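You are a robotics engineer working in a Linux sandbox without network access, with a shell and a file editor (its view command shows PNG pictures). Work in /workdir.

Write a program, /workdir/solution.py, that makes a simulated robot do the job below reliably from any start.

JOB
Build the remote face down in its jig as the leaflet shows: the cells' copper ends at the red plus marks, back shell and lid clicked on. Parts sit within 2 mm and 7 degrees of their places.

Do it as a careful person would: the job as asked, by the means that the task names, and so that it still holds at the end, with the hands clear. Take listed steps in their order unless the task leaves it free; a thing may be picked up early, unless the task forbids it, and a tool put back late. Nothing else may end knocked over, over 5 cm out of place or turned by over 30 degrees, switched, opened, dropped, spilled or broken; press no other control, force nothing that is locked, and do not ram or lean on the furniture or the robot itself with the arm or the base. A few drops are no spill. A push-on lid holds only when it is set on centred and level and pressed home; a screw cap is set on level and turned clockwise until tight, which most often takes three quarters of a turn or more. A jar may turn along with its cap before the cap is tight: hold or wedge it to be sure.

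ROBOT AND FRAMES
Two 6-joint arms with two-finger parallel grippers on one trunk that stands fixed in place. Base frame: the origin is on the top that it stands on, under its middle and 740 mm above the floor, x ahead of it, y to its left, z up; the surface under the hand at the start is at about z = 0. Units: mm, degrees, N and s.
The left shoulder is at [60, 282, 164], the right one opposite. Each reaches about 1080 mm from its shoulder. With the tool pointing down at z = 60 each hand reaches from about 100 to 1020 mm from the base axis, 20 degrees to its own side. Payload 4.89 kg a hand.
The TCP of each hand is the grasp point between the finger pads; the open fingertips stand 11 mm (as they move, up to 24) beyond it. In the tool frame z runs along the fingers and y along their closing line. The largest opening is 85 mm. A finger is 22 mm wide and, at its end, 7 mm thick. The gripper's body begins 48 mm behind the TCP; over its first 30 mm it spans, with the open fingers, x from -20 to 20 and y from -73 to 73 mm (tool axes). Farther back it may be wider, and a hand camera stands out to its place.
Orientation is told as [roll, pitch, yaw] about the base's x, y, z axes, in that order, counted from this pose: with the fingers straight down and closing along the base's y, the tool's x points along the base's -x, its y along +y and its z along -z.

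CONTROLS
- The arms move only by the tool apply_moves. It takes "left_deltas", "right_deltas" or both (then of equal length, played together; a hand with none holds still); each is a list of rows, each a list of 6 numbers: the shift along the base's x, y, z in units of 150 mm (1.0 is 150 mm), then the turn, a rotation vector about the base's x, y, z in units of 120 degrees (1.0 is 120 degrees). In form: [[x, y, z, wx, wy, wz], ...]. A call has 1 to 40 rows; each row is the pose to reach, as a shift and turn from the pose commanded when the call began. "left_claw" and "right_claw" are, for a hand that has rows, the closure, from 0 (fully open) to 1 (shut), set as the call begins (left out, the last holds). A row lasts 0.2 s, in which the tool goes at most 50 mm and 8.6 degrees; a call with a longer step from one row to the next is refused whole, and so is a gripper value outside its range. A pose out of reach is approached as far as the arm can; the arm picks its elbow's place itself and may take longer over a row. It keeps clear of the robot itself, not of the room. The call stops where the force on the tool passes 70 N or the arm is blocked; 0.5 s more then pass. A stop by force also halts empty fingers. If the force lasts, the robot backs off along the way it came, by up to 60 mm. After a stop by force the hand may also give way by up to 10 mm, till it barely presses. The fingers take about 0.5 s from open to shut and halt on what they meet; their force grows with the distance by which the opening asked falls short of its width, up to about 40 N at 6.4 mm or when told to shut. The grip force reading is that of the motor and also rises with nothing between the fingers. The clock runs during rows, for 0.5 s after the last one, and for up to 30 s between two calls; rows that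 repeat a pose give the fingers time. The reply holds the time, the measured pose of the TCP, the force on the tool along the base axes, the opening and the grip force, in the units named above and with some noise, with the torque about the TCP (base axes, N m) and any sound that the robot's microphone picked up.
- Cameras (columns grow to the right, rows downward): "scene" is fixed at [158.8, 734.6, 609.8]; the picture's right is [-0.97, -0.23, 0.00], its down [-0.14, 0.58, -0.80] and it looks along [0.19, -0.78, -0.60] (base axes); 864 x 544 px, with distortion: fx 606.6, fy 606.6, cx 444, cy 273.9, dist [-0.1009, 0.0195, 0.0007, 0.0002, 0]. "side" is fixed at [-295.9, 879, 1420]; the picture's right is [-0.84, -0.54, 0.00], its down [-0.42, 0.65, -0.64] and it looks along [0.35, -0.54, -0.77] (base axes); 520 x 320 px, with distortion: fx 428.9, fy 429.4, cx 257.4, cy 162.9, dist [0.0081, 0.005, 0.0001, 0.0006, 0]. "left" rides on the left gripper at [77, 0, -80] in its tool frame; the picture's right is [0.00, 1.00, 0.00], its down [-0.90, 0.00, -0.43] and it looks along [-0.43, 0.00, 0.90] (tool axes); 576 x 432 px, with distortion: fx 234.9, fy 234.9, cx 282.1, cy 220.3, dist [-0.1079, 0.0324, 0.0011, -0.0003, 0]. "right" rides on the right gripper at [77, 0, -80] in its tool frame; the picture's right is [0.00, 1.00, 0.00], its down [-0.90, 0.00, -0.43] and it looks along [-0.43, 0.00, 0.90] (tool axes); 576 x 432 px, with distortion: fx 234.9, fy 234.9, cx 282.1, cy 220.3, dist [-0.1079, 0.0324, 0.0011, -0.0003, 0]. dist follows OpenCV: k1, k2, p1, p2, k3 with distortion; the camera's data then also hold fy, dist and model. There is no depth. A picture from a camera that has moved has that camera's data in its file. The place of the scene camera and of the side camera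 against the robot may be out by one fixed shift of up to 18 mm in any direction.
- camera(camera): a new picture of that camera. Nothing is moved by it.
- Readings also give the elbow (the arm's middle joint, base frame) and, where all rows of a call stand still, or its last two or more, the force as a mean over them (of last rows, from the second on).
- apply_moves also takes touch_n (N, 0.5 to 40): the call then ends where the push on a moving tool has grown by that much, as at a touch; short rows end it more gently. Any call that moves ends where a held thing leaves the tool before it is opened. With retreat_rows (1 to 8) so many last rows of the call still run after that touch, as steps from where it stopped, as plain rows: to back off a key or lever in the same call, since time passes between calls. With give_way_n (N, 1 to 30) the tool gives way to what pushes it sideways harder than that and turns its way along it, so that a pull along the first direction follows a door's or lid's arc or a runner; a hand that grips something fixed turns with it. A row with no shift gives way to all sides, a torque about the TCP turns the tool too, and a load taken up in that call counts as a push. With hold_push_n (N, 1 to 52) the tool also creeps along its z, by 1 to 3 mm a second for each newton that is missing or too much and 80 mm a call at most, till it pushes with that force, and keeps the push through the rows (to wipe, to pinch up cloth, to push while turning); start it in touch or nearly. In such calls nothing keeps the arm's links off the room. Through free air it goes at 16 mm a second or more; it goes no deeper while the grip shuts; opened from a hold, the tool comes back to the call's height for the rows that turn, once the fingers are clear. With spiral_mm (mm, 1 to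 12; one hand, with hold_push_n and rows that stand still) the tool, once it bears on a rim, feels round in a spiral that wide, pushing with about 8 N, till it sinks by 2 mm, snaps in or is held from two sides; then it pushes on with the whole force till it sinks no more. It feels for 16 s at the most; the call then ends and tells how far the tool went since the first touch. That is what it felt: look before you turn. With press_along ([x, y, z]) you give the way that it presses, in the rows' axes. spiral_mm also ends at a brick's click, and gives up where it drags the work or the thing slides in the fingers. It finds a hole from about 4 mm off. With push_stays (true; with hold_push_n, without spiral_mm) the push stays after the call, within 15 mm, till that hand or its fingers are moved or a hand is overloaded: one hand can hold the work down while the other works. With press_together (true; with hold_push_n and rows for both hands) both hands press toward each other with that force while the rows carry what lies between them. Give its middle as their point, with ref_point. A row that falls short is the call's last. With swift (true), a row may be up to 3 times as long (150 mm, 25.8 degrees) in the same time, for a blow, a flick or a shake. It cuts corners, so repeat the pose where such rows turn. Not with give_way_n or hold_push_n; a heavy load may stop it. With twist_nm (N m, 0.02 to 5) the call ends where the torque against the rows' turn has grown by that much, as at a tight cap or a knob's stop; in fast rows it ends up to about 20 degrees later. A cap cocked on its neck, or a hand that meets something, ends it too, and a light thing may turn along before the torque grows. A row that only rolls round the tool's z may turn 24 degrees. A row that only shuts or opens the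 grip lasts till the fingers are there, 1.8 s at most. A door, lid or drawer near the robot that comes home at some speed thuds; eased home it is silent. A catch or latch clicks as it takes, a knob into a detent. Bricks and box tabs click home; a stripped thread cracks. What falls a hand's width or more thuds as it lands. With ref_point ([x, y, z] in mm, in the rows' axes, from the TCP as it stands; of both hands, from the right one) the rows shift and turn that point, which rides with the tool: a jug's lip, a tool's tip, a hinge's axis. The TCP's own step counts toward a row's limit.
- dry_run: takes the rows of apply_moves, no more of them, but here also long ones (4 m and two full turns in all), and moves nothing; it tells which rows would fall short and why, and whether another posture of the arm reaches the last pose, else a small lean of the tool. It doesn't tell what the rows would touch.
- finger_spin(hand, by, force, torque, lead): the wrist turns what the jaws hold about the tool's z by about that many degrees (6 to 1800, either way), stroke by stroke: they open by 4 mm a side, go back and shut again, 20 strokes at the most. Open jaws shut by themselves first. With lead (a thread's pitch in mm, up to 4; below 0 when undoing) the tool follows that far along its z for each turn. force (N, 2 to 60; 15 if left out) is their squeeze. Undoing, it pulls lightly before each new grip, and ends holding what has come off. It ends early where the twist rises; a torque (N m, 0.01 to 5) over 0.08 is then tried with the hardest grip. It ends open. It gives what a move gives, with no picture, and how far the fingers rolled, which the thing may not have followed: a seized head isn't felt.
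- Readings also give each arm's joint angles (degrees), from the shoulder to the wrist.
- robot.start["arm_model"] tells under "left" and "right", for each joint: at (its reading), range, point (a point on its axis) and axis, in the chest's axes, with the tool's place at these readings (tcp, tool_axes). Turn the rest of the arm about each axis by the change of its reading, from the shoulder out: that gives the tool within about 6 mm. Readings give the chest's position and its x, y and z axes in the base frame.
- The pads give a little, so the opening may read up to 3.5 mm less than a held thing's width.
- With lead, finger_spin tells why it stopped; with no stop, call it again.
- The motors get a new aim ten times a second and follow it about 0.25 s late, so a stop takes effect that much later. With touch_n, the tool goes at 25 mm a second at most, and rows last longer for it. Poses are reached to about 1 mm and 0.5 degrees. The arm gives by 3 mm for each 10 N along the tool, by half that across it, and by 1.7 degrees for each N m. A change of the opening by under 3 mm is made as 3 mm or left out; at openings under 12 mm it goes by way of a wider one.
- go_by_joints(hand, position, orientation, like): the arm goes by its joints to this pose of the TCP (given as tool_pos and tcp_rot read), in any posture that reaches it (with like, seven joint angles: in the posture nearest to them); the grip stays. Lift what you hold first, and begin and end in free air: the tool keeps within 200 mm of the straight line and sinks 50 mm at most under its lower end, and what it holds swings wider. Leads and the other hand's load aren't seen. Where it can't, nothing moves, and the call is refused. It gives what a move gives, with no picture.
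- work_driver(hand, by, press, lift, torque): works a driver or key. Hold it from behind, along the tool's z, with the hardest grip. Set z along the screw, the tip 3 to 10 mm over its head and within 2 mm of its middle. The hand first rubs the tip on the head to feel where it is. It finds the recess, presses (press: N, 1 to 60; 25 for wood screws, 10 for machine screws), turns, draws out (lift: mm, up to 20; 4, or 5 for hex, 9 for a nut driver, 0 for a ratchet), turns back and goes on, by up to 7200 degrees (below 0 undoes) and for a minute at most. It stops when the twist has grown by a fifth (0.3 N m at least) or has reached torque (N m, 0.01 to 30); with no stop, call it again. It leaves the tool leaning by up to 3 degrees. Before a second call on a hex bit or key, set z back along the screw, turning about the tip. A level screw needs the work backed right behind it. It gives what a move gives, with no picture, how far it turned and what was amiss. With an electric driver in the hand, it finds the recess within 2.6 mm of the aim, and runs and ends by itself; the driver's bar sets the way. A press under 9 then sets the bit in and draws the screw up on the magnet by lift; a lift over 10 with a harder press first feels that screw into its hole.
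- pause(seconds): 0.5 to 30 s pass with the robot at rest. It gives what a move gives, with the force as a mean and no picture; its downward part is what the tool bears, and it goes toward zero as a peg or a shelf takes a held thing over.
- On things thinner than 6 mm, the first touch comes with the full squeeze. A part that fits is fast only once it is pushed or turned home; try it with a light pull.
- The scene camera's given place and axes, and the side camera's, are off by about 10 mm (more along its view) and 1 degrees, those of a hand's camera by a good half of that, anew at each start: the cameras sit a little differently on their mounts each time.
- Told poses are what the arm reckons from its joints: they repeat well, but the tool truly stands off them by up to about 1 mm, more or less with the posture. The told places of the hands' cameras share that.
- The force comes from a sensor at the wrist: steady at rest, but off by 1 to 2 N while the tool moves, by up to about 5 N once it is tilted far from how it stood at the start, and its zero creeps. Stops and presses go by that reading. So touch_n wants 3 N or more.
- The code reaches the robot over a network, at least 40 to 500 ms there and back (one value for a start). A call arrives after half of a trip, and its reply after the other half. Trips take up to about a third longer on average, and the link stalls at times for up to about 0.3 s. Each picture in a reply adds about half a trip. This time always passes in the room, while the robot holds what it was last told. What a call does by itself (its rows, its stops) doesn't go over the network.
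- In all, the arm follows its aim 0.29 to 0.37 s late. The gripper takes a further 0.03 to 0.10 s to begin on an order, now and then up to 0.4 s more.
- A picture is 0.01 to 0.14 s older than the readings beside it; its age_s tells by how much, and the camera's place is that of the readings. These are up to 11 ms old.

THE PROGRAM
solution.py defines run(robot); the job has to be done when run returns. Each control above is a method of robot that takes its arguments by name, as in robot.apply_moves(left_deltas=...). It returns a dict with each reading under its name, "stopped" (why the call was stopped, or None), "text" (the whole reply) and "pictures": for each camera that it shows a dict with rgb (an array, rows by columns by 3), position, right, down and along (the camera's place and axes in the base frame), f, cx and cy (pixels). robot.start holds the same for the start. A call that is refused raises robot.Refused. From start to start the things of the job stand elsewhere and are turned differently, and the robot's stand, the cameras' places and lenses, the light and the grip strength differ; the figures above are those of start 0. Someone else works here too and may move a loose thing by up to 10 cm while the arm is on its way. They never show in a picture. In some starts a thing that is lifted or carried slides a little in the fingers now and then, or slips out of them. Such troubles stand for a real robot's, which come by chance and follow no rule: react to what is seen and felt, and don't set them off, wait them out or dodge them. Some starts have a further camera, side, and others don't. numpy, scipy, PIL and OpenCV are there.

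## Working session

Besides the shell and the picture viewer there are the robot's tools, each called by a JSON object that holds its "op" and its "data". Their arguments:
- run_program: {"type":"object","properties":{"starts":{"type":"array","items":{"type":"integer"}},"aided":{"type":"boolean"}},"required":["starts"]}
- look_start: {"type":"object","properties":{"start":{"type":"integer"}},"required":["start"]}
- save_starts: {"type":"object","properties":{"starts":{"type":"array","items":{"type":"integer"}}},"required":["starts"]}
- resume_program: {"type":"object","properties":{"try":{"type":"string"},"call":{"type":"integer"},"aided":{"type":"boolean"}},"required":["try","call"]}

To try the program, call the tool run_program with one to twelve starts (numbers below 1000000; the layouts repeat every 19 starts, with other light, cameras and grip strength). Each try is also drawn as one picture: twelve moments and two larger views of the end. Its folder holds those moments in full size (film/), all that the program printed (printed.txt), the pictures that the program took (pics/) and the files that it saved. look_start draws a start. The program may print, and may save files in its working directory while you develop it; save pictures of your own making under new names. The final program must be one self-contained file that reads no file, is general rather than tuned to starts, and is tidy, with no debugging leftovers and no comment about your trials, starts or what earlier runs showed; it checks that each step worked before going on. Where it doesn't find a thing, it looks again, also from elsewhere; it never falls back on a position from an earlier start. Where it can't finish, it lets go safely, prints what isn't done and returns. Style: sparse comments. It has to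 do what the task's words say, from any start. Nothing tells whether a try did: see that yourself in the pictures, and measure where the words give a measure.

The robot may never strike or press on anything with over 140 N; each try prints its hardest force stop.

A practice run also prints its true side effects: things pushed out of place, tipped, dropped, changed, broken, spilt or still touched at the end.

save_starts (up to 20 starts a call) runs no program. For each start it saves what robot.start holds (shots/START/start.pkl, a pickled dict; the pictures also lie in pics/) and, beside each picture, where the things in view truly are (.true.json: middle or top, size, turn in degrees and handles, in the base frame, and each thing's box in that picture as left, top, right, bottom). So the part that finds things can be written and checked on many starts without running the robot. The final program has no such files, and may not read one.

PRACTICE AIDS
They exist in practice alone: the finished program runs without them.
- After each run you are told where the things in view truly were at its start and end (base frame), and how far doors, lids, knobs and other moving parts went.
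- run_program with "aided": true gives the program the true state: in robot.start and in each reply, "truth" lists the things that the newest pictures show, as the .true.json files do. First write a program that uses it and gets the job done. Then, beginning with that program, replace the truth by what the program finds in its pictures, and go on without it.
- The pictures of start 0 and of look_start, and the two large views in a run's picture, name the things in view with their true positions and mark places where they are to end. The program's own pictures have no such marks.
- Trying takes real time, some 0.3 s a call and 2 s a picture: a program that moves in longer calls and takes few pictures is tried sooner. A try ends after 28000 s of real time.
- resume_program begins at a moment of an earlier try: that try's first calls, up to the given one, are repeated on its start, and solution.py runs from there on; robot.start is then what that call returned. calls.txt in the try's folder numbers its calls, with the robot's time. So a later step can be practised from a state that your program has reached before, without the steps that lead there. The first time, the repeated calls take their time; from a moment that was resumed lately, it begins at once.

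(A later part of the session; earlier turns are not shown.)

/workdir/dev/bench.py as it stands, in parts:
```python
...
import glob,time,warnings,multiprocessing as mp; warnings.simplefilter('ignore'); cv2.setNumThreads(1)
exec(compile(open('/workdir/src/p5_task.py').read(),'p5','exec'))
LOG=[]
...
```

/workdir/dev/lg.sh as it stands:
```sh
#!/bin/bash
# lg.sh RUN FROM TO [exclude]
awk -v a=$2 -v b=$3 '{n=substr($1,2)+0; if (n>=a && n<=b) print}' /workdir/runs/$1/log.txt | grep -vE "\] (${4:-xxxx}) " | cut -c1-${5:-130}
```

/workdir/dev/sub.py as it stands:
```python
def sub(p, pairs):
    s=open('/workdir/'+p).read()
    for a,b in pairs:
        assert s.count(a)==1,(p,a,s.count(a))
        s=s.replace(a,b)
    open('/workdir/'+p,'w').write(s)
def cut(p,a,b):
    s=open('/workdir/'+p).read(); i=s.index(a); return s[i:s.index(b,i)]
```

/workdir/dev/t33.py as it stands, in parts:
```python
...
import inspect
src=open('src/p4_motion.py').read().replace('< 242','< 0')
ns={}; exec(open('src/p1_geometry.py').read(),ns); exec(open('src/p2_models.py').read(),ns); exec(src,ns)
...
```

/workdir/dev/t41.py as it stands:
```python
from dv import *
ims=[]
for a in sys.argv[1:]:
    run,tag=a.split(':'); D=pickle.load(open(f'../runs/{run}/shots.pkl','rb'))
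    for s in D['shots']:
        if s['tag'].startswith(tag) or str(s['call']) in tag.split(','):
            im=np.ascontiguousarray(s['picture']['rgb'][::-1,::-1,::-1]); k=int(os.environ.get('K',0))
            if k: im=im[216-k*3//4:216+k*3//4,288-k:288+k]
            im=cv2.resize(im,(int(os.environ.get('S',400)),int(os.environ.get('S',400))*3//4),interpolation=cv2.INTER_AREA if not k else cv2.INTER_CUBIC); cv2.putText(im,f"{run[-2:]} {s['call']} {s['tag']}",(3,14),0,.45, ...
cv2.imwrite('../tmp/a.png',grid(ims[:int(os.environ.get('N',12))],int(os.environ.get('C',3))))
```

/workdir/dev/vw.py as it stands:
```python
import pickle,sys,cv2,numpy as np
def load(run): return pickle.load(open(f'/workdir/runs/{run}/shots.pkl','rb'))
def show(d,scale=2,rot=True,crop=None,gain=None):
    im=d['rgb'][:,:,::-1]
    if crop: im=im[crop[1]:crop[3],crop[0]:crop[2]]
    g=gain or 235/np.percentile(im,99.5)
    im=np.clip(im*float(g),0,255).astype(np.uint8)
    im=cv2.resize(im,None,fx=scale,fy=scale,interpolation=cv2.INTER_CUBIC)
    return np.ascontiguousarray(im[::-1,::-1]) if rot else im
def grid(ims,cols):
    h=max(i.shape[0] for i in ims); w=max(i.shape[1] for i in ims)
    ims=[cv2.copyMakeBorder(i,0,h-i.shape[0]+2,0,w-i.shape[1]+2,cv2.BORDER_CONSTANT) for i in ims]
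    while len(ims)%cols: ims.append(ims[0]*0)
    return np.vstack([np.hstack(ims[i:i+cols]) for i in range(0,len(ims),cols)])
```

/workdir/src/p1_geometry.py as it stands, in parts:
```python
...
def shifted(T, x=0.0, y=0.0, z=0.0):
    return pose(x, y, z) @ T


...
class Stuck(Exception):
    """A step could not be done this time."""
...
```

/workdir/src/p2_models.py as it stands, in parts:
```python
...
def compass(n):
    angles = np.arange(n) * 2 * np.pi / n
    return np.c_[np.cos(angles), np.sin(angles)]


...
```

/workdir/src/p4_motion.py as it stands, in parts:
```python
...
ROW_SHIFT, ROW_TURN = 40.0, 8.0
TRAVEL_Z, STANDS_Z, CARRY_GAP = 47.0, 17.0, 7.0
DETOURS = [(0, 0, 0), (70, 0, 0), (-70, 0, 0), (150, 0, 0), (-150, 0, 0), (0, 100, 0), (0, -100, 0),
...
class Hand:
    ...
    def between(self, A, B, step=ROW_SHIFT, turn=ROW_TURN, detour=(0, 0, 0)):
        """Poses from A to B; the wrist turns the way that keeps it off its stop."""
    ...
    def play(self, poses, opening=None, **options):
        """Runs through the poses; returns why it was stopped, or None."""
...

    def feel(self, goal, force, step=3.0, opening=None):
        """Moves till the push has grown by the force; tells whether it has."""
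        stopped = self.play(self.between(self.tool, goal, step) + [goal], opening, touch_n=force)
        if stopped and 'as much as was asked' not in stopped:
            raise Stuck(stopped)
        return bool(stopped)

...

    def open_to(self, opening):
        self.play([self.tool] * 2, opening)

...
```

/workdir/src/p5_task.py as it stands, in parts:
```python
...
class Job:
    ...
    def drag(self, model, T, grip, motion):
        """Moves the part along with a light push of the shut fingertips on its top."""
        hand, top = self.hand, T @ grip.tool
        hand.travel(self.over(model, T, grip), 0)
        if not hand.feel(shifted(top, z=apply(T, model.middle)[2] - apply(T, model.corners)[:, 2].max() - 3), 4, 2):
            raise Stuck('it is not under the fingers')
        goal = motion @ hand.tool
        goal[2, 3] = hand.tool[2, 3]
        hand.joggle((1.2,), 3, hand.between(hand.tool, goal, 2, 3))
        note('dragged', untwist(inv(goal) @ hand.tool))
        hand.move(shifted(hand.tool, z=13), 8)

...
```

```bash
cd /workdir/dev; python - <<'E'
from dv import *
import glob
for r in ['022_start47','022_start55','022_start51','023_start49','023_start57','023_start58','023_start62','023_start64','023_start66','023_start69','017_start19','017_start20']:
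    D=pickle.load(open(f'../runs/{r}/shots.pkl','rb')); last=None; out=[]
    for s in D['shots']:
        for nm in ('right parts board','left parts board'):
          for t in s['truth']:
            if t['name']==nm:
                k=(nm[0],*t['centre'][:2],t['yaw'])
                if not any(o[1]==k for o in out): out.append((f"s{s['step']}c{s['call']}",k)); size=t['size']
    print(r,size,out)
E
N=6 S=420 python t41.py 023_start64:270,273,297,300 022_start55:309,312
```

```text
022_start47 [260.0, 150.0, 28.0] [('s0c8', ('r', 287.0, -324.0, -69.0)), ('s0c10', ('l', 262.0, 274.0, -101.0)), ('s5c376', ('r', 287.0, -323.0, -69.0)), ('s7c460', ('r', 287.0, -322.0, -69.0))]
022_start55 [260.0, 150.0, 28.0] [('s0c8', ('r', 302.0, -330.0, -59.0)), ('s0c10', ('l', 296.0, 201.0, -100.0)), ('s5c263', ('r', 294.0, -299.0, -54.0)), ('s7c319', ('r', 296.0, -299.0, -53.0)), ('s8c344', ('r', 299.0, -299.0, -52.0))]
022_start51 [250.0, 150.0, 17.0] [('s0c8', ('r', 253.0, -318.0, -95.0)), ('s0c10', ('l', 269.0, 237.0, -88.0))]
023_start49 [260.0, 150.0, 28.0] [('s0c8', ('r', 306.0, -259.0, -96.0)), ('s0c10', ('l', 341.0, 301.0, -114.0)), ('s5c339', ('r', 303.0, -236.0, -92.0))]
023_start57 [260.0, 150.0, 28.0] [('s0c8', ('r', 254.0, -348.0, -83.0)), ('s0c10', ('l', 306.0, 265.0, -56.0)), ('s5c255', ('r', 260.0, -308.0, -79.0)), ('s8c336', ('r', 261.0, -307.0, -79.0))]
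023_start58 [260.0, 150.0, 28.0] [('s0c8', ('r', 273.0, -296.0, -100.0)), ('s0c10', ('l', 231.0, 260.0, -101.0)), ('s5c227', ('r', 279.0, -295.0, -100.0))]
023_start62 [260.0, 150.0, 28.0] [('s0c8', ('r', 207.0, -205.0, -102.0)), ('s0c10', ('l', 254.0, 332.0, -120.0)), ('s5c455', ('r', 210.0, -199.0, -101.0))]
023_start64 [260.0, 150.0, 28.0] [('s0c8', ('r', 259.0, -365.0, -95.0)), ('s0c10', ('l', 271.0, 248.0, -59.0)), ('s5c228', ('r', 268.0, -363.0, -96.0))]
023_start66 [260.0, 150.0, 28.0] [('s0c8', ('r', 287.0, -324.0, -69.0)), ('s0c10', ('l', 262.0, 274.0, -101.0)), ('s5c415', ('r', 286.0, -324.0, -69.0)), ('s7c471', ('r', 288.0, -322.0, -69.0))]
023_start69 [250.0, 150.0, 17.0] [('s0c8', ('r', 358.0, -348.0, -98.0)), ('s0c10', ('l', 265.0, 203.0, -100.0))]
017_start19 [250.0, 150.0, 17.0] [('s0c8', ('r', 254.0, -348.0, -83.0)), ('s0c10', ('l', 306.0, 265.0, -56.0))]
017_start20 [250.0, 150.0, 17.0] [('s0c8', ('r', 273.0, -296.0, -100.0)), ('s0c10', ('l', 231.0, 260.0, -101.0))]
```

View /workdir/tmp/a.png

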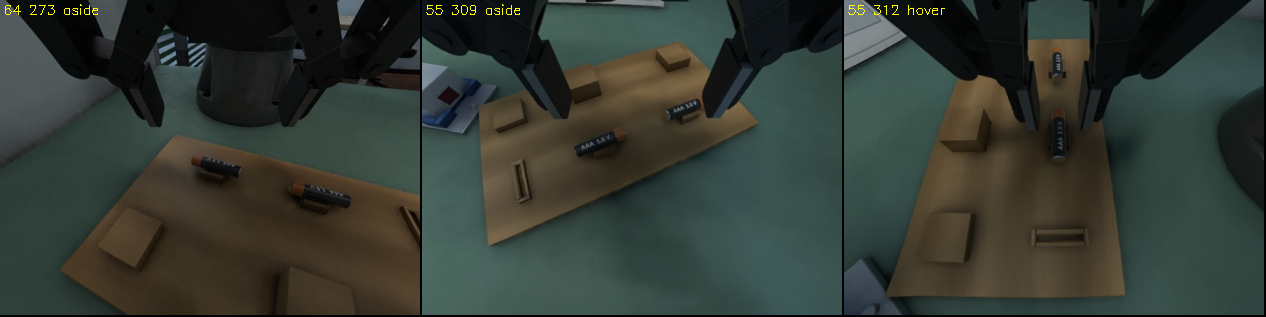

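```bash
cd /workdir/dev; python - <<'E'
from sub import *
sub('src/p4_motion.py',[("47.0, 17.0, 7.0","47.0, 28.0, 6.0"),
(cut('src/p4_motion.py','    def feel(','    def open_to('),'''    def gently(self, poses, opening=None, **limits):
        """Runs through the poses; tells whether a touch has ended that."""
        stopped = self.play(poses, opening, **limits)
        if stopped and 'as much as was asked' not in stopped:
            raise Stuck(stopped)
        return bool(stopped)

    def feel(self, goal, force, step=3.0, opening=None):
        return self.gently(self.between(self.tool, goal, step) + [goal], opening, touch_n=force)

    def joggle(self, radii, force, lead=(), **limits):
        """Bears down lightly and moves in small circles, so that a caught part drops into its guides."""
        middle = lead[-1] if lead else self.tool
        circles = [shifted(middle, *radius * way) for radius in radii for way in compass(10)]
        self.gently([*lead, *circles, *[middle] * 4], hold_push_n=force, press_along=[0, 0, -1], **limits)

''')])
sub('src/p5_task.py',[("hand.between(hand.tool, goal, 2, 3))","hand.between(hand.tool, goal, 2, 3), touch_n=15)")])
E
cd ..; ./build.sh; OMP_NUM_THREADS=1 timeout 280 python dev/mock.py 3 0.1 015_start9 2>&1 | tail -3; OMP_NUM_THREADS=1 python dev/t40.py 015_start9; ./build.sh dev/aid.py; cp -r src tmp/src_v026
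```

```text
== display | TROUBLE force | == power button | == key mat | == red window | == circuit board | == back shell | == contact plate | == cell | TROUBLE it does not sit in its place | == cell | TROUBLE the fingers did not get it | == battery lid | calls 231 31 s
015_start9 [278. -45.] [564. -90.] -90
  power button left 11 [(405, 60, 30, -105, 20), (405, 90, 30, -105, 20), (405, 30, 32, -105, 20)] 11 low 11.0 tilt 70.0 5.2s
  power button right 14 [(405, -30, 30, 105, 19), (405, -60, 30, 105, 19), (405, -90, 30, 105, 19)] 12 low 11.0 tilt 70.0 2.4s
  battery lid left 11 [(405, 90, 48, -105, 26), (405, 60, 48, -105, 26), (405, -60, 48, -105, 26)] 11 low 2.0 tilt 70.0 2.8s
  battery lid right 15 [(405, 90, 48, 105, 23), (405, 90, 48, 120, 24), (405, 90, 49, 90, 22)] 12 low 2.0 tilt 70.0 2.4s
  meet 44 [89, 47, 31]  meet 44 [89, 47, 31]
```

{"op": "run_program", "data": {"starts": [78,80,84,85,88,90,92,94], "aided": true}}

```text
start 78: the program ran to its end; ended at 564 s after 328 calls; force stops 0; side effects: none; picture: runs/026_start78/film.png
truly, at the start (base frame, mm): display middle [341.0, 215.0, 19.0], turned -86.0 degrees; key mat middle [336.0, 292.0, 20.0], turned -86.0 degrees; orange power button middle [332.0, 357.0, 21.0], turned -86.0 degrees; red window middle [140.0, 306.0, 6.0], turned -18.0 degrees; circuit board middle [414.0, 253.0, 22.0], turned -86.0 degrees; contact plate middle [414.0, -24.0, 5.0], turned -58.0 degrees; small black cell middle [307.0, -331.0, 19.0], turned -106.0 degrees; small black cell middle [283.0, -412.0, 19.0], turned -106.0 degrees; back shell middle [410.0, -362.0, 19.0], turned 162.0 degrees; battery lid middle [327.0, -515.0, 9.0], turned -122.0 degrees; leaflet middle [582.0, 11.0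, 133.0], turned -93.0 degrees; right parts board middle [336.0, -360.0, 14.0], turned -106.0 degrees; left parts board middle [373.0, 260.0, 9.0], turned -86.0 degrees; front shell middle [278.0, -45.0, 14.0], turned -90.0 degrees
truly, at the end (base frame, mm): display middle [279.0, -90.0, 13.0], turned -90.0 degrees; key mat middle [278.0, -14.0, 11.0], turned -90.0 degrees; orange power button middle [279.0, -54.0, 12.0], turned -90.0 degrees; circuit board middle [279.0, -44.0, 21.0], turned -90.0 degrees; contact plate middle [278.0, 23.0, 26.0], turned -90.0 degrees; small black cell middle [288.0, -1.0, 26.0], turned -91.0 degrees; small black cell middle [269.0, -1.0, 26.0], turned 90.0 degrees; back shell middle [278.0, -45.0, 23.0], turned -90.0 degrees; battery lid middle [278.0, 1.0, 28.0], turned -90.0 degrees

start 80: the program ran to its end; ended at 600 s after 344 calls; force stops 0; side effects: none; picture: runs/026_start80/film.png
truly, at the start (base frame, mm): display middle [179.0, 176.0, 19.0], turned -93.0 degrees; key mat middle [183.0, 253.0, 20.0], turned -93.0 degrees; orange power button middle [186.0, 318.0, 21.0], turned -93.0 degrees; red window middle [392.0, 256.0, 6.0], turned 151.0 degrees; circuit board middle [256.0, 204.0, 22.0], turned -93.0 degrees; contact plate middle [215.0, -194.0, 5.0], turned -123.0 degrees; small black cell middle [302.0, -295.0, 19.0], turned -90.0 degrees; small black cell middle [302.0, -380.0, 19.0], turned -90.0 degrees; back shell middle [454.0, -161.0, 11.0], turned 90.0 degrees; battery lid middle [451.0, -433.0, 6.0], turned 77.0 degrees; leaflet middle [603.0, 1.0, 133.0], turned -87.0 degrees; right parts board middle [338.0, -315.0, 14.0], turned -90.0 degrees; front shell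 middle [278.0, -45.0, 14.0], turned -90.0 degrees
truly, at the end (base frame, mm): display middle [279.0, -90.0, 13.0], turned -90.0 degrees; key mat middle [278.0, -14.0, 11.0], turned -90.0 degrees; orange power button middle [279.0, -54.0, 12.0], turned -90.0 degrees; circuit board middle [279.0, -44.0, 21.0], turned -90.0 degrees; contact plate middle [278.0, 23.0, 26.0], turned -90.0 degrees; small black cell middle [288.0, 0.0, 26.0], turned -90.0 degrees; small black cell middle [269.0, -1.0, 26.0], turned 90.0 degrees; back shell middle [278.0, -45.0, 23.0], turned -90.0 degrees; battery lid middle [278.0, 2.0, 28.0], turned -90.0 degrees

start 84: the program ran to its end; ended at 532 s after 306 calls; force stops 0; side effects: none; picture: runs/026_start84/film.png
truly, at the start (base frame, mm): display middle [217.0, 196.0, 19.0], turned -105.0 degrees; key mat middle [237.0, 271.0, 20.0], turned -105.0 degrees; orange power button middle [253.0, 333.0, 21.0], turned -105.0 degrees; red window middle [342.0, -28.0, 6.0], turned -175.0 degrees; circuit board middle [298.0, 208.0, 22.0], turned -105.0 degrees; contact plate middle [445.0, -118.0, 5.0], turned 155.0 degrees; small black cell middle [302.0, -295.0, 19.0], turned -90.0 degrees; small black cell middle [302.0, -380.0, 19.0], turned -90.0 degrees; back shell middle [333.0, -167.0, 17.0], turned -180.0 degrees; battery lid middle [461.0, -320.0, 6.0], turned 32.0 degrees; leaflet middle [617.0, -128.0, 133.0], turned -91.0 degrees; right parts board middle [338.0, -315.0, 14.0], turned -90.0 degrees; left parts board middle [261.0, 228.0, 9.0], turned -105.0 degrees; front shell middle [278.0, -45.0, 14.0], turned -90.0 degrees
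truly, at the end (base frame, mm): display middle [278.0, -90.0, 13.0], turned -90.0 degrees; key mat middle [279.0, -14.0, 11.0], turned -89.0 degrees; orange power button middle [278.0, -54.0, 12.0], turned -90.0 degrees; red window middle [279.0, -119.0, 17.0], turned -90.0 degrees; circuit board middle [279.0, -44.0, 21.0], turned -90.0 degrees; contact plate middle [279.0, 23.0, 26.0], turned 90.0 degrees; small black cell middle [288.0, -1.0, 26.0], turned -89.0 degrees; small black cell middle [269.0, -1.0, 26.0], turned 90.0 degrees; back shell middle [278.0, -45.0, 23.0], turned -90.0 degrees; battery lid middle [278.0, 2.0, 28.0], turned -90.0 degrees

start 85: the program ran to its end; ended at 875 s after 417 calls; force stops 0; side effects: none; picture: runs/026_start85/film.png
truly, at the start (base frame, mm): display middle [220.0, 239.0, 19.0], turned -101.0 degrees; key mat middle [234.0, 315.0, 20.0], turned -101.0 degrees; orange power button middle [246.0, 378.0, 21.0], turned -101.0 degrees; red window middle [305.0, 402.0, 2.0], turned -59.0 degrees; circuit board middle [299.0, 257.0, 22.0], turned -101.0 degrees; contact plate middle [263.0, 117.0, 5.0], turned 86.0 degrees; small black cell middle [246.0, -318.0, 19.0], turned -69.0 degrees; small black cell middle [276.0, -397.0, 19.0], turned -69.0 degrees; back shell middle [308.0, -268.0, 19.0], turned -69.0 degrees; battery lid middle [504.0, -424.0, 6.0], turned -22.0 degrees; leaflet middle [563.0, -90.0, 133.0], turned -88.0 degrees; left parts board middle [262.0, 274.0, 9.0], turned -101.0 degrees; front shell middle [278.0, -45.0, 14.0], turned -90.0 degrees
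truly, at the end (base frame, mm): display middle [279.0, -90.0, 13.0], turned -90.0 degrees; key mat middle [279.0, -14.0, 11.0], turned -91.0 degrees; orange power button middle [278.0, -54.0, 12.0], turned -90.0 degrees; circuit board middle [279.0, -44.0, 21.0], turned -91.0 degrees; contact plate middle [279.0, 23.0, 26.0], turned 90.0 degrees; small black cell middle [269.0, -1.0, 26.0], turned 90.0 degrees; small black cell middle [288.0, -1.0, 26.0], turned -90.0 degrees; back shell middle [278.0, -45.0, 23.0], turned -90.0 degrees; battery lid middle [278.0, 1.0, 28.0], turned -90.0 degrees

start 88: the program ran to its end; ended at 655 s after 359 calls; force stops 1, the hardest at 70 N; side effects: none; picture: runs/026_start88/film.png
truly, at the start (base frame, mm): display middle [223.0, 167.0, 19.0], turned -100.0 degrees; key mat middle [236.0, 243.0, 20.0], turned -100.0 degrees; orange power button middle [247.0, 307.0, 21.0], turned -100.0 degrees; red window middle [328.0, 59.0, 2.0], turned 93.0 degrees; circuit board middle [303.0, 186.0, 22.0], turned -100.0 degrees; contact plate middle [168.0, -270.0, 5.0], turned -42.0 degrees; small black cell middle [326.0, -323.0, 19.0], turned -98.0 degrees; small black cell middle [313.0, -407.0, 19.0], turned -98.0 degrees; back shell middle [404.0, -309.0, 19.0], turned -98.0 degrees; battery lid middle [380.0, -579.0, 6.0], turned 104.0 degrees; leaflet middle [596.0, -42.0, 133.0], turned -95.0 degrees; right parts board middle [358.0, -348.0, 14.0], turned -98.0 degrees; front shell middle [278.0, -95.0, 14.0], turned -90.0 degrees; left parts board middle [265.0, 202.0, 9.0], turned -100.0 degrees
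truly, at the end (base frame, mm): display middle [279.0, -140.0, 13.0], turned -90.0 degrees; key mat middle [279.0, -64.0, 11.0], turned -90.0 degrees; orange power button middle [278.0, -104.0, 12.0], turned -90.0 degrees; red window middle [278.0, -169.0, 17.0], turned -90.0 degrees; circuit board middle [278.0, -94.0, 21.0], turned -90.0 degrees; contact plate middle [278.0, -27.0, 26.0], turned -90.0 degrees; small black cell middle [288.0, -51.0, 26.0], turned -90.0 degrees; small black cell middle [269.0, -51.0, 26.0], turned 90.0 degrees; back shell middle [278.0, -95.0, 23.0], turned -90.0 degrees; battery lid middle [278.0, -49.0, 28.0], turned -90.0 degrees

start 90: the program ran to its end; ended at 556 s after 307 calls; force stops 0; side effects: none; picture: runs/026_start90/film.png
truly, at the start (base frame, mm): display middle [298.0, 206.0, 19.0], turned -90.0 degrees; key mat middle [298.0, 283.0, 20.0], turned -90.0 degrees; orange power button middle [299.0, 348.0, 21.0], turned -90.0 degrees; red window middle [340.0, 86.0, 6.0], turned -117.0 degrees; circuit board middle [373.0, 238.0, 22.0], turned -90.0 degrees; contact plate middle [481.0, -339.0, 5.0], turned 139.0 degrees; small black cell middle [258.0, -350.0, 19.0], turned -80.0 degrees; small black cell middle [273.0, -434.0, 19.0], turned -80.0 degrees; back shell middle [293.0, -221.0, 15.0], turned 7.0 degrees; battery lid middle [393.0, -425.0, 12.0], turned -163.0 degrees; leaflet middle [570.0, 12.0, 133.0], turned -83.0 degrees; left parts board middle [333.0, 248.0, 9.0], turned -90.0 degrees; front shell middle [278.0, -45.0, 14.0], turned -90.0 degrees
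truly, at the end (base frame, mm): display middle [279.0, -91.0, 13.0], turned -90.0 degrees; key mat middle [279.0, -14.0, 11.0], turned -90.0 degrees; orange power button middle [278.0, -54.0, 12.0], turned -90.0 degrees; circuit board middle [279.0, -45.0, 21.0], turned -90.0 degrees; contact plate middle [278.0, 23.0, 26.0], turned 90.0 degrees; small black cell middle [288.0, -1.0, 26.0], turned -90.0 degrees; small black cell middle [269.0, -1.0, 26.0], turned 90.0 degrees; back shell middle [278.0, -45.0, 23.0], turned -90.0 degrees; battery lid middle [278.0, 1.0, 28.0], turned -90.0 degrees

start 92: the program ran to its end; ended at 1522 s after 1241 calls; force stops 0; side effects: none; picture: runs/026_start92/film.png
truly, at the start (base frame, mm): display middle [187.0, 164.0, 19.0], turned -98.0 degrees; key mat middle [198.0, 241.0, 20.0], turned -98.0 degrees; orange power button middle [208.0, 305.0, 21.0], turned -98.0 degrees; red window middle [438.0, 353.0, 6.0], turned 102.0 degrees; circuit board middle [266.0, 186.0, 22.0], turned -98.0 degrees; small black cell middle [254.0, -287.0, 19.0], turned -85.0 degrees; small black cell middle [261.0, -372.0, 19.0], turned -85.0 degrees; back shell middle [327.0, -256.0, 19.0], turned -85.0 degrees; battery lid middle [389.0, -442.0, 8.0], turned -66.0 degrees; leaflet middle [563.0, -140.0, 133.0], turned -73.0 degrees; right parts board middle [291.0, -304.0, 14.0], turned -85.0 degrees; front shell middle [278.0, -45.0, 14.0], turned -90.0 degrees
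truly, at the end (base frame, mm): display middle [278.0, -90.0, 13.0], turned -90.0 degrees; key mat middle [277.0, -14.0, 11.0], turned -90.0 degrees; orange power button middle [278.0, -54.0, 12.0], turned -92.0 degrees; circuit board middle [278.0, -44.0, 21.0], turned -90.0 degrees; small black cell middle [254.0, -287.0, 19.0], turned -85.0 degrees; small black cell middle [261.0, -372.0, 19.0], turned -85.0 degrees; back shell middle [278.0, -45.0, 23.0], turned -90.0 degrees; battery lid middle [389.0, -442.0, 8.0], turned -66.0 degrees
Not done (contact plate: it does not stay in one place): contact plate, cell, cell, battery lid

start 94: the program ran to its end; ended at 568 s after 327 calls; force stops 0; side effects: none; picture: runs/026_start94/film.png
truly, at the start (base frame, mm): display middle [244.0, 214.0, 19.0], turned -69.0 degrees; key mat middle [217.0, 286.0, 20.0], turned -69.0 degrees; orange power button middle [194.0, 347.0, 21.0], turned -69.0 degrees; red window middle [349.0, 177.0, 14.0], turned 157.0 degrees; circuit board middle [303.0, 271.0, 22.0], turned -69.0 degrees; contact plate middle [254.0, -110.0, 12.0], turned 38.0 degrees; small black cell middle [268.0, -230.0, 19.0], turned -90.0 degrees; small black cell middle [267.0, -315.0, 19.0], turned -90.0 degrees; back shell middle [343.0, -205.0, 19.0], turned -90.0 degrees; battery lid middle [336.0, -473.0, 6.0], turned 179.0 degrees; leaflet middle [521.0, 87.0, 133.0], turned -90.0 degrees; right parts board middle [303.0, -250.0, 14.0], turned -90.0 degrees; front shell middle [228.0, 5.0, 14.0], turned -90.0 degrees
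truly, at the end (base frame, mm): display middle [228.0, -39.0, 13.0], turned -91.0 degrees; key mat middle [228.0, 37.0, 11.0], turned -90.0 degrees; orange power button middle [228.0, -3.0, 12.0], turned -90.0 degrees; red window middle [228.0, -68.0, 17.0], turned -90.0 degrees; circuit board middle [228.0, 6.0, 21.0], turned -90.0 degrees; contact plate middle [228.0, 73.0, 26.0], turned 90.0 degrees; small black cell middle [219.0, 49.0, 26.0], turned 90.0 degrees; small black cell middle [238.0, 50.0, 26.0], turned -90.0 degrees; back shell middle [228.0, 6.0, 23.0], turned -90.0 degrees; battery lid middle [228.0, 52.0, 28.0], turned -89.0 degrees
```

```bash
cd /workdir; cat > dev/sum.sh <<'E'
#!/bin/bash
for r in /workdir/runs/$1_*; do echo "## $(basename $r)"; grep "TROUBLE\|] == \|turning\|Traceback\|GAVE\|dragged\|offered\|leant\|held push" $r/log.txt | sed 's/(wall.*//; s/stopped in row//; s/; the commanded.*//; s/TROUBLE/!/; s/== //; s/turning.*/turning/; s/dragged.*/dragged/; s/offered.*/offered/' | cut -c1-90 | head -${N:-45} | tr '\n' '|'; echo; done
E
chmod +x dev/sum.sh; dev/sum.sh 026
```

```text
## 026_start78
[54] display |[78] power button |[102] key mat |[126] red window |[155] circuit board |[179] back shell |[192] !  12 (right hand): the held thing left the tool|[223] contact plate |[247] cell |[272] cell |[299] battery lid |[328] end |
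## 026_start80
[54] display |[78] power button |[103] key mat |[127] red window |[151] circuit board |[175] back shell |[204] contact plate |[228] cell |[239] ! the fingers did not get it|[270] cell |[299] battery lid |[313] !  16 (right hand): the held thing left the tool|[344] end |
## 026_start84
[54] display |[78] power button |[103] key mat |[127] red window |[151] circuit board |[175] back shell |[203] contact plate |[227] cell |[252] cell |[278] battery lid |[306] end |
## 026_start85
[54] display |[78] power button |[95] !  13 (right hand): the held thing left the tool|[110] ! something is in the way of the fingers|[131] turning|[159] key mat |[183] red window |[196] !  9 (right hand): the held thing left the tool|[217]   true offered|[222] offered|[243] circuit board |[267] back shell |[295] contact plate |[335] cell |[360] cell |[388] battery lid |[417] end |
## 026_start88
[54] display |[78] power button |[103] key mat |[127] red window |[141]   true offered|[146] offered|[168] circuit board |[192] back shell |[220] held push 1.40 [-6.   9.1 48.2]|[221] ! the left arm fell short|[252] contact plate |[279] cell |[304] cell |[330] battery lid |[359] end |
## 026_start90
[54] display |[78] power button |[102] key mat |[126] red window |[150] circuit board |[174] back shell |[204] contact plate |[228] cell |[253] cell |[278] battery lid |[307] end |
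## 026_start92
[54] display |[78] power button |[103] key mat |[127] red window |[154] circuit board |[178] back shell |[206] contact plate |[357] ! it does not stay in one place|[848] ! it does not stay in one place|[864] ! something is in the way of the fingers|[1238] ! it does not stay in one place|[1239] GAVE UP contact plate: it does not stay in one place|[1241] end |
## 026_start94
[54] display |[78] power button |[103] key mat |[127] red window |[151] circuit board |[175] back shell |[205] contact plate |[229] cell |[259] cell |[288] battery lid |[327] end |
```

```bash
cd /workdir; grep "plate" runs/026_start92/log.txt | head -3; dev/lg.sh 026_start92 206 300 "KEY" | cut -c1-130 | head -50; dev/lg.sh 026_start88 192 252 "KEY|seen|joint" | cut -c1-160;
```

```text
[54] spot contact plate 1.22 <270.2 -444.3 -4.9 r-2.1 p10.4 y8.9>
[206] == contact plate (wall 1107s, robot 336s)
[225] spot contact plate 1.30 <272.4 -443.5 -8.7 r1.9 p4.8 y5.7>
[206]   true pressed [278.0, -45.0, 23.0] -90.00 0
[206] pressed [-0.26 -0.24 -0.19  0.32  0.96 -0.05] 0.62
[206] == contact plate (wall 1107s, robot 336s)
[207] chose right 3 0.00 put
[210]   true aside [275.0, -442.0, 11.0] -178.00 26
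[210] seen 1.38 <272.0 -439.3 8.2 r26.3 p11.9 y7.1>
[210] part <277.9 -442.6 0.0 r0.0 p0.1 y-11.4> 1
[212] chose left 3 0.00 put
[215]   true aside [275.0, -442.0, 11.0] -178.00 26
[215] seen 1.10 <279.4 -443.6 -3.4 r2.1 p-0.9 y-7.0>
[215] part <274.4 -441.8 8.0 r0.0 p-0.0 y-13.0> 1
[216] chose left 3 0.00 put
[218]   true hover [275.0, -442.0, 11.0] -178.00 26
[218] seen 0.58 <277.2 -442.0 5.2 r7.5 p1.1 y-16.0>
[225] spot contact plate 1.30 <272.4 -443.5 -8.7 r1.9 p4.8 y5.7>
[225] at <272.4 -444.0 -1.3 r1.9 p10.0 y5.8> 1
[226] chose right 3 0.00 put
[229]   true aside [275.0, -442.0, 11.0] -178.00 26
[229] seen 1.13 <279.6 -443.3 -3.8 r-1.0 p0.0 y169.2>
[229] part <277.5 -444.8 -0.0 r-0.0 p-0.1 y168.8> 1
[231] chose left 3 0.00 put
[234]   true aside [275.0, -442.0, 11.0] -178.00 26
[234] seen 0.96 <277.5 -446.8 0.1 r-0.4 p-0.3 y165.9>
[234] part <277.5 -446.9 0.0 r-0.0 p-0.1 y165.6> 1
[235] chose left 3 0.00 put
[237]   true hover [275.0, -442.0, 11.0] -178.00 26
[237] seen 0.59 <283.8 -432.0 4.7 r-2.0 p-0.3 y95.1>
[244] spot contact plate 0.98 <272.8 -443.1 -7.2 r4.2 p4.5 y5.0>
[259] spot contact plate 0.89 <269.7 -444.5 -7.0 r-1.1 p11.9 y8.6>
[275] spot contact plate 0.60 <37.9 -33.0 0.9 r-112.6 p89.8 y34.9>
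[192]   true pressed [277.0, -94.0, 21.0] -90.00 0
[192] pressed [-0.73 -0.52  0.07 -0.38 -1.01 -0.01] 0.73
[192] == back shell (wall 1121s, robot 351s)
[193] chose left 50.40 0.00 put
[196]   true aside [404.0, -309.0, 19.0] -98.00 0
[196] part <404.8 -309.3 12.1 r0.3 p0.1 y-98.5> 1
[197] chose left 50.40 0.00 put
[199]   true hover [404.0, -309.0, 19.0] -98.00 0
[199] part <404.7 -309.2 12.1 r0.3 p0.1 y-98.5> 2
[202] grip [-0.26  0.45  0.6   0.1   0.    0.3 ] 50.40 32.7 [-0.1 -0.2  0.4]
[204] held [-0.31  0.34  0.49 -0.62  0.7   0.2 ] 0.80 50.40
[206] held [-0.02  0.02  0.19 -0.14  0.21 -0.06] 0.80 50.40
[206] jig [ 0.29 -0.12  0.15 -0.    0.04 -0.04] 0.80
[210] down 0.00 [ 1.65  0.73  2.84 -0.02 -0.75 -0.19] [-0.3  0.4  0.9]
[210] down 0.00 [ 1.65  0.73  2.84 -0.02 -0.75 -0.19] [-0.3  0.4  0.9]
[215] press 8 True 2.90 [-0.5  0.1  1.7]
[217] press 25 True 2.40 [0.1 0.6 3.5]
[219] press 40 True 2.40 [-0.6  0.2  3.9]
[220] held push 1.40 [-6.   9.1 48.2]
[221] TROUBLE the left arm fell short
[222]   true trouble [279.0, -99.0, 25.0] -90.00 1
[224] STOP stopped in row 2 (left hand): the held thing left the tool; the commanded pose is now the measured one
[225] chose left 50.40 0.00 put
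[228]   true aside [277.0, -97.0, 26.0] -90.00 1
[228] part <276.5 -96.7 20.1 r-0.7 p-0.3 y-89.8> 1
[229] chose left 50.40 0.00 put
[231]   true hover [277.0, -97.0, 26.0] -90.00 1
[231] part <277.5 -97.3 18.8 r-0.1 p-1.1 y-90.3> 2
[234] grip [-0.02  0.08 -0.41 -0.5  -0.    0.13] 50.40 33.5 [-0.4 -0.4  0.6]
[236] held [ 0.33  0.14  0.46 -0.55 -0.59  0.05] 0.71 50.40
[238] held [-0.13 -0.03  0.34 -0.46  0.2  -0.15] 0.82 50.40
[238] jig [ 0.05 -0.04  0.05 -0.    0.03 -0.07] 0.71
[242] down 0.00 [0.07 0.71 0.9  0.14 0.35 0.01] [-1.  0.  3.]
[242] down 0.00 [0.07 0.71 0.9  0.14 0.35 0.01] [-1.  0.  3.]
[247] press 8 True 1.60 [-0.5  0.   2.2]
[249] press 25 True 0.40 [-0.2 -0.2  3.3]
[252]   true pressed [278.0, -95.0, 23.0] -90.00 0
[252] pressed [0.4  0.3  0.72 0.04 0.1  0.03] 0.79
[252] == contact plate (wall 1558s, robot 460s)
```

```bash
cd /workdir/dev; N=6 S=420 K=110 python t41.py 026_start92:210,215,218,229,234,237; grep -n "stop\|STOP" ../runs/026_start88/log.txt | head; sed -n 218,226p ../runs/026_start88/calls.txt; grep -h "contact plate\|true" ../runs/015_start16/log.txt | tail -8
```

```text
63:[96] STOP stopped in row 2 (right hand): the force on the tool passed its limit at 70 N (the readings are from after the stop); the commanded pose is now the me
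154:[224] STOP stopped in row 2 (left hand): the held thing left the tool; the commanded pose is now the measured one
218 397.7 s apply_moves
219 401.0 s apply_moves
220 406.8 s apply_moves
221 408.0 s apply_moves
222 408.2 s camera
223 410.4 s apply_moves
224 411.8 s apply_moves
225 413.1 s dry_run
226 413.4 s dry_run
[321]   true hover
[327]   true trouble
[330]   true aside
[333]   true hover
[336]   true hover
[339]   true trouble
[342]   true trouble
[345]   true trouble
```

View /workdir/tmp/a.png

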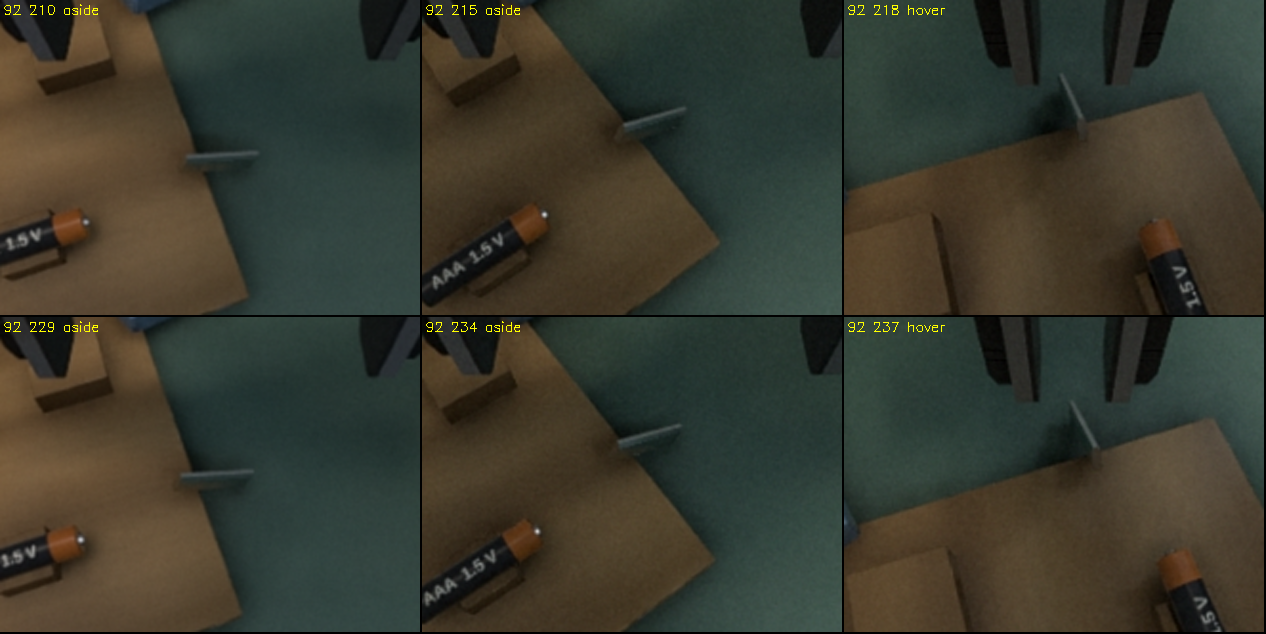

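```bash
cd /workdir/dev; cat mkb.py; cat bench.py; ls ../tmp/bench | wc -l
```

```text
"""collects aside+hover pairs after mishaps into tmp/bench/*.pkl"""
from dv import *
import glob
os.makedirs('../tmp/bench',exist_ok=True)
for run in sys.argv[1:]:
    if not os.path.exists(f'../runs/{run}/shots.pkl'): continue
    D=pickle.load(open(f'../runs/{run}/shots.pkl','rb')); S=D['shots']; out=[]; seen={}; trouble=set()
    for a,b in zip(S,S[1:]):
        if a['tag']=='trouble': trouble.add(a['step'])
        if a['tag']!='aside' or b['tag']!='hover' or a['name']!=b['name'] or a['step']!=b['step'] or a['step'] not in a['places']: continue
        M=MODELS[a['step']]; P=a['places'][a['step']]
        def tr(s):
            c=[t for t in s['truth'] if t['name']==NAME[M]]
            return min(c,key=lambda t:norm(np.array(t['centre'])[:2]-P[:2,3])) if c else None
        ta,tb=tr(a),tr(b)
        if not ta or not tb or norm(np.array(ta['centre'])-tb['centre'])>1.5: continue
        key=(a['step'],*np.round(np.array(tb['centre'])/3),round(tb['yaw']/5))
        seen[key]=seen.get(key,0)+1
        if seen[key]>1: continue
        out.append(dict(run=run,a=a,b=b,truth=tb,dropped=a['step'] in trouble))
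    pickle.dump(dict(cases=out,mounts=D['mounts'],jig=D['jig'],state=D['state']),open(f'../tmp/bench/{run}.pkl','wb'))
    print(run,len(out),sum(c['dropped'] for c in out))
"""bench.py [filter-expression] : replays locate on stored view pairs; prints the misses"""
from dv import *
import glob,time,warnings,multiprocessing as mp; warnings.simplefilter('ignore'); cv2.setNumThreads(1)
exec(compile(open('/workdir/src/p5_task.py').read(),'p5','exec'))
LOG=[]
def note(*w): LOG.append(w)
def setup(B,c):
    room=Room([np.array([60,420.]),np.array([60,-420.])]); r=B['state']['room']; room.left,room.right,room.front=r[:3]; room.leaflet=np.array(r[3]); room.leaflet_boxes=LEAFLET.boxes
    h=FakeHand(c['a']['name'],B['mounts'][c['a']['name']]); h.room=room; V=[]
    for s in (c['a'],c['b']):
        h.tool,h.opening=s['tool'],s['opening']; V.append(View(s['picture'],h))
    job=Job.__new__(Job); k=c['a']['step']; job.hand=h; job.jig={h:B['jig'][h.name]}; job.placed=STEPS[:k]; job.misses=[]; job.setbacks=[]; job.disturbed=c['dropped']; job.room=room
    job.places={STEPS[j]:T for j,T in c['a']['places'].items()}
    def find(*a): raise Stuck
    job.find=find
    return job,STEPS[k],V
def errors(M,T,t):
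    d=apply(T,M.middle)-t['centre']; tilt=tilt_of(T)
    if M is CELL: dt=0
    elif M in (WINDOW,PLATE): dt=min(tilt,180-tilt)-min(t['tilt'],180-t['tilt'])
    else: dt=tilt-t['tilt']
    dy=wrap(np.degrees(np.arctan2(T[1,0],T[0,0]))-t['yaw'])
    if len(M.symmetries)>1 or t['tilt']>90 and M is not CELL: dy=wrap(2*dy)/2
    if M in (WINDOW,PLATE) and t['tilt']>45: dy=0
    return d,dy,dt
def one(path):
    B=pickle.load(open(path,'rb')); out=[]
    for c in B['cases']:
        k=c['a']['step']; M=MODELS[k]; t=c['truth']; dropped=c['dropped']; call=c['b']['call']; run=c['run']
        if len(sys.argv)>1 and not eval(sys.argv[1]): continue
        job,step,V=setup(B,c); t0=time.process_time(); LOG.clear()
        try: job.locate(step,V[:1]); n=len(job.locate(step,V)); T=job.places[step]
        except Stuck: out.append((run,call,M.name,t,None,0,0,0,dropped,None,0)); continue
        sc=[w[1] for w in LOG if w[0]=='joint']
        if os.environ.get('IM'):
            for i,v in enumerate(V): cv2.imwrite(f'/tmp/im_{run}_{call}_{i}.png',overlay(v,[(M,T)],int(os.environ['IM']),340,f'{run[-2:]} {call} {M.name}'))
        out.append((run,call,M.name,t,errors(M,T,t),n,time.process_time()-t0,sc[0],dropped,T,0))
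    return out
if __name__=='__main__':
    for f in glob.glob('/tmp/im_*'): os.remove(f)
    R=[r for o in mp.Pool(2).map(one,sorted(glob.glob('../tmp/bench/*.pkl')),1) for r in o]; bad=0
    for run,call,name,t,e,n,dt,sc,dropped,T,_ in sorted(R,key=lambda r:r[2]):
        wrong=e is None or n<2 or norm(e[0][:2])>1.6 or abs(e[0][2])>2.2 or abs(e[1])>3.5 or abs(e[2])>6
        bad+=wrong
        if wrong or os.environ.get('ALL'): print(run[2]+run[-2:],call,name[:7],'D'*dropped,[int(x) for x in t['centre']],int(t['yaw']),t['tilt'],'|',*(('lost',) if e is None else (np.round(e[0],1),f'y{e[1]:.0f} t{e[2]:.0f} n{n} s{sc:.2f}')))
    print(bad,'of',len(R),'mean time',np.mean([r[6] for r in R]).round(1))
    if os.environ.get('IM'): cv2.imwrite('../tmp/a.png',grid([cv2.imread(f) for f in sorted(glob.glob('/tmp/im_*'))][:16],4))
16
```

```bash
cd /workdir/dev; export OMP_NUM_THREADS=1; sed -i 's/if seen\[key\]>1: continue/if seen[key]>(6 if run=="026_start92" and a["step"]==6 else 1): continue/' mkb.py; python mkb.py 026_start{78,80,84,85,88,90,92,94} 023_start{49,57,58,64,66,69} | tr '\n' ';'; echo; ALL=1 python bench.py "k==6" > /tmp/b0; cat /tmp/b0
```

```text
026_start78 11 1;026_start80 11 1;026_start84 10 0;026_start85 13 3;026_start88 11 1;026_start90 10 0;026_start92 8 0;026_start94 10 0;023_start49 15 5;023_start57 12 0;023_start58 11 0;023_start64 11 0;023_start66 15 4;023_start69 18 6;
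719 246 contact  [140, -91, 5] 159 0 | [0.2 0.5 0.7] y0 t0 n2 s1.51
720 201 contact  [486, -363, 5] 11 0 | [-0.3  0.3 -0.3] y0 t2 n2 s1.56
720 213 contact D [479, -365, 2] -169 90 | [ 0.4  0.  -0.5] y0 t-9 n2 s1.47
724 231 contact  [370, -203, 5] -34 0 | [0.7 0.1 0.4] y0 t0 n2 s1.60
725 253 contact  [354, 89, 5] 169 0 | [-0.5  1.1  0.5] y0 t4 n2 s1.65
726 212 contact  [345, 40, 5] -156 0 | [-1.  -0.2  0.3] y0 t4 n2 s1.56
729 250 contact  [396, -263, 5] 171 0 | [-0.2  0.4 -0.5] y0 t2 n2 s1.63
029 432 contact  [396, -263, 5] 171 0 | [-0.3 -0.2 -0.8] y0 t2 n2 s1.60
029 451 contact D [378, -200, 5] 153 0 | [-0.1 -0.1  0.2] y-0 t2 n2 s1.62
030 381 contact  [434, -150, 5] 114 0 | [ 0.3 -0.   0.3] y1 t0 n2 s1.53
030 400 contact D [345, 4, 2] -71 90 | [-0.7 -0.  -1.2] y0 t-0 n2 s1.61
036 341 contact  [377, -147, 2] -23 90 | [-0.8  0.3  0.7] y0 t-18 n2 s1.41
036 360 contact D [333, -112, 2] 37 90 | [ 0.1 -0.2 -0.4] y0 t-0 n2 s1.57
036 373 contact D [364, -110, 2] 38 90 | [ 1.3  1.4 -0.6] y0 t-0 n2 s1.55
349 363 contact  [434, -150, 5] 114 0 | [-0.5 -1.   0. ] y0 t0 n2 s1.50
357 278 contact  [140, -91, 5] 159 0 | [-0.6 -0.5 -0.2] y0 t2 n2 s1.60
358 248 contact  [486, -363, 5] 11 0 | [ 0.2 -0.3  0. ] y1 t0 n2 s1.67
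364 249 contact  [345, 40, 5] -156 0 | [ 0.3 -0.  -0.3] y-0 t5 n2 s1.52
366 436 contact  [263, 117, 5] 86 0 | [-0.3  0.7  0. ] y0 t3 n2 s1.60
369 484 contact  [168, -270, 5] -42 0 | [0.4 0.  0.2] y-0 t0 n2 s1.56
678 230 contact  [414, -24, 5] -58 0 | [ 0.9 -0.2  0.6] y0 t1 n2 s1.61
680 211 contact  [215, -194, 5] -123 0 | [-0.1  0.4  0.3] y0 t0 n2 s1.64
684 210 contact  [445, -118, 5] 155 0 | [ 0.2  0.5 -0.1] y-0 t0 n2 s1.59
685 302 contact  [263, 117, 5] 86 0 | [-0.3  0.5  0. ] y-0 t0 n2 s1.68
688 259 contact  [168, -270, 5] -42 0 | [ 1.2 -0.1 -0.4] y0 t6 n2 s1.60
690 211 contact  [481, -339, 5] 139 0 | [ 0.4  0.  -0.1] y-0 t0 n2 s1.48
692 218 contact  [275, -442, 11] -178 26 | lost
692 237 contact  [275, -442, 11] -178 26 | lost
694 212 contact  [254, -110, 12] 38 8 | [ 2.6 -0.7 -4.5] y2 t-2 n2 s1.36
6 of 29 mean time 3.6
```

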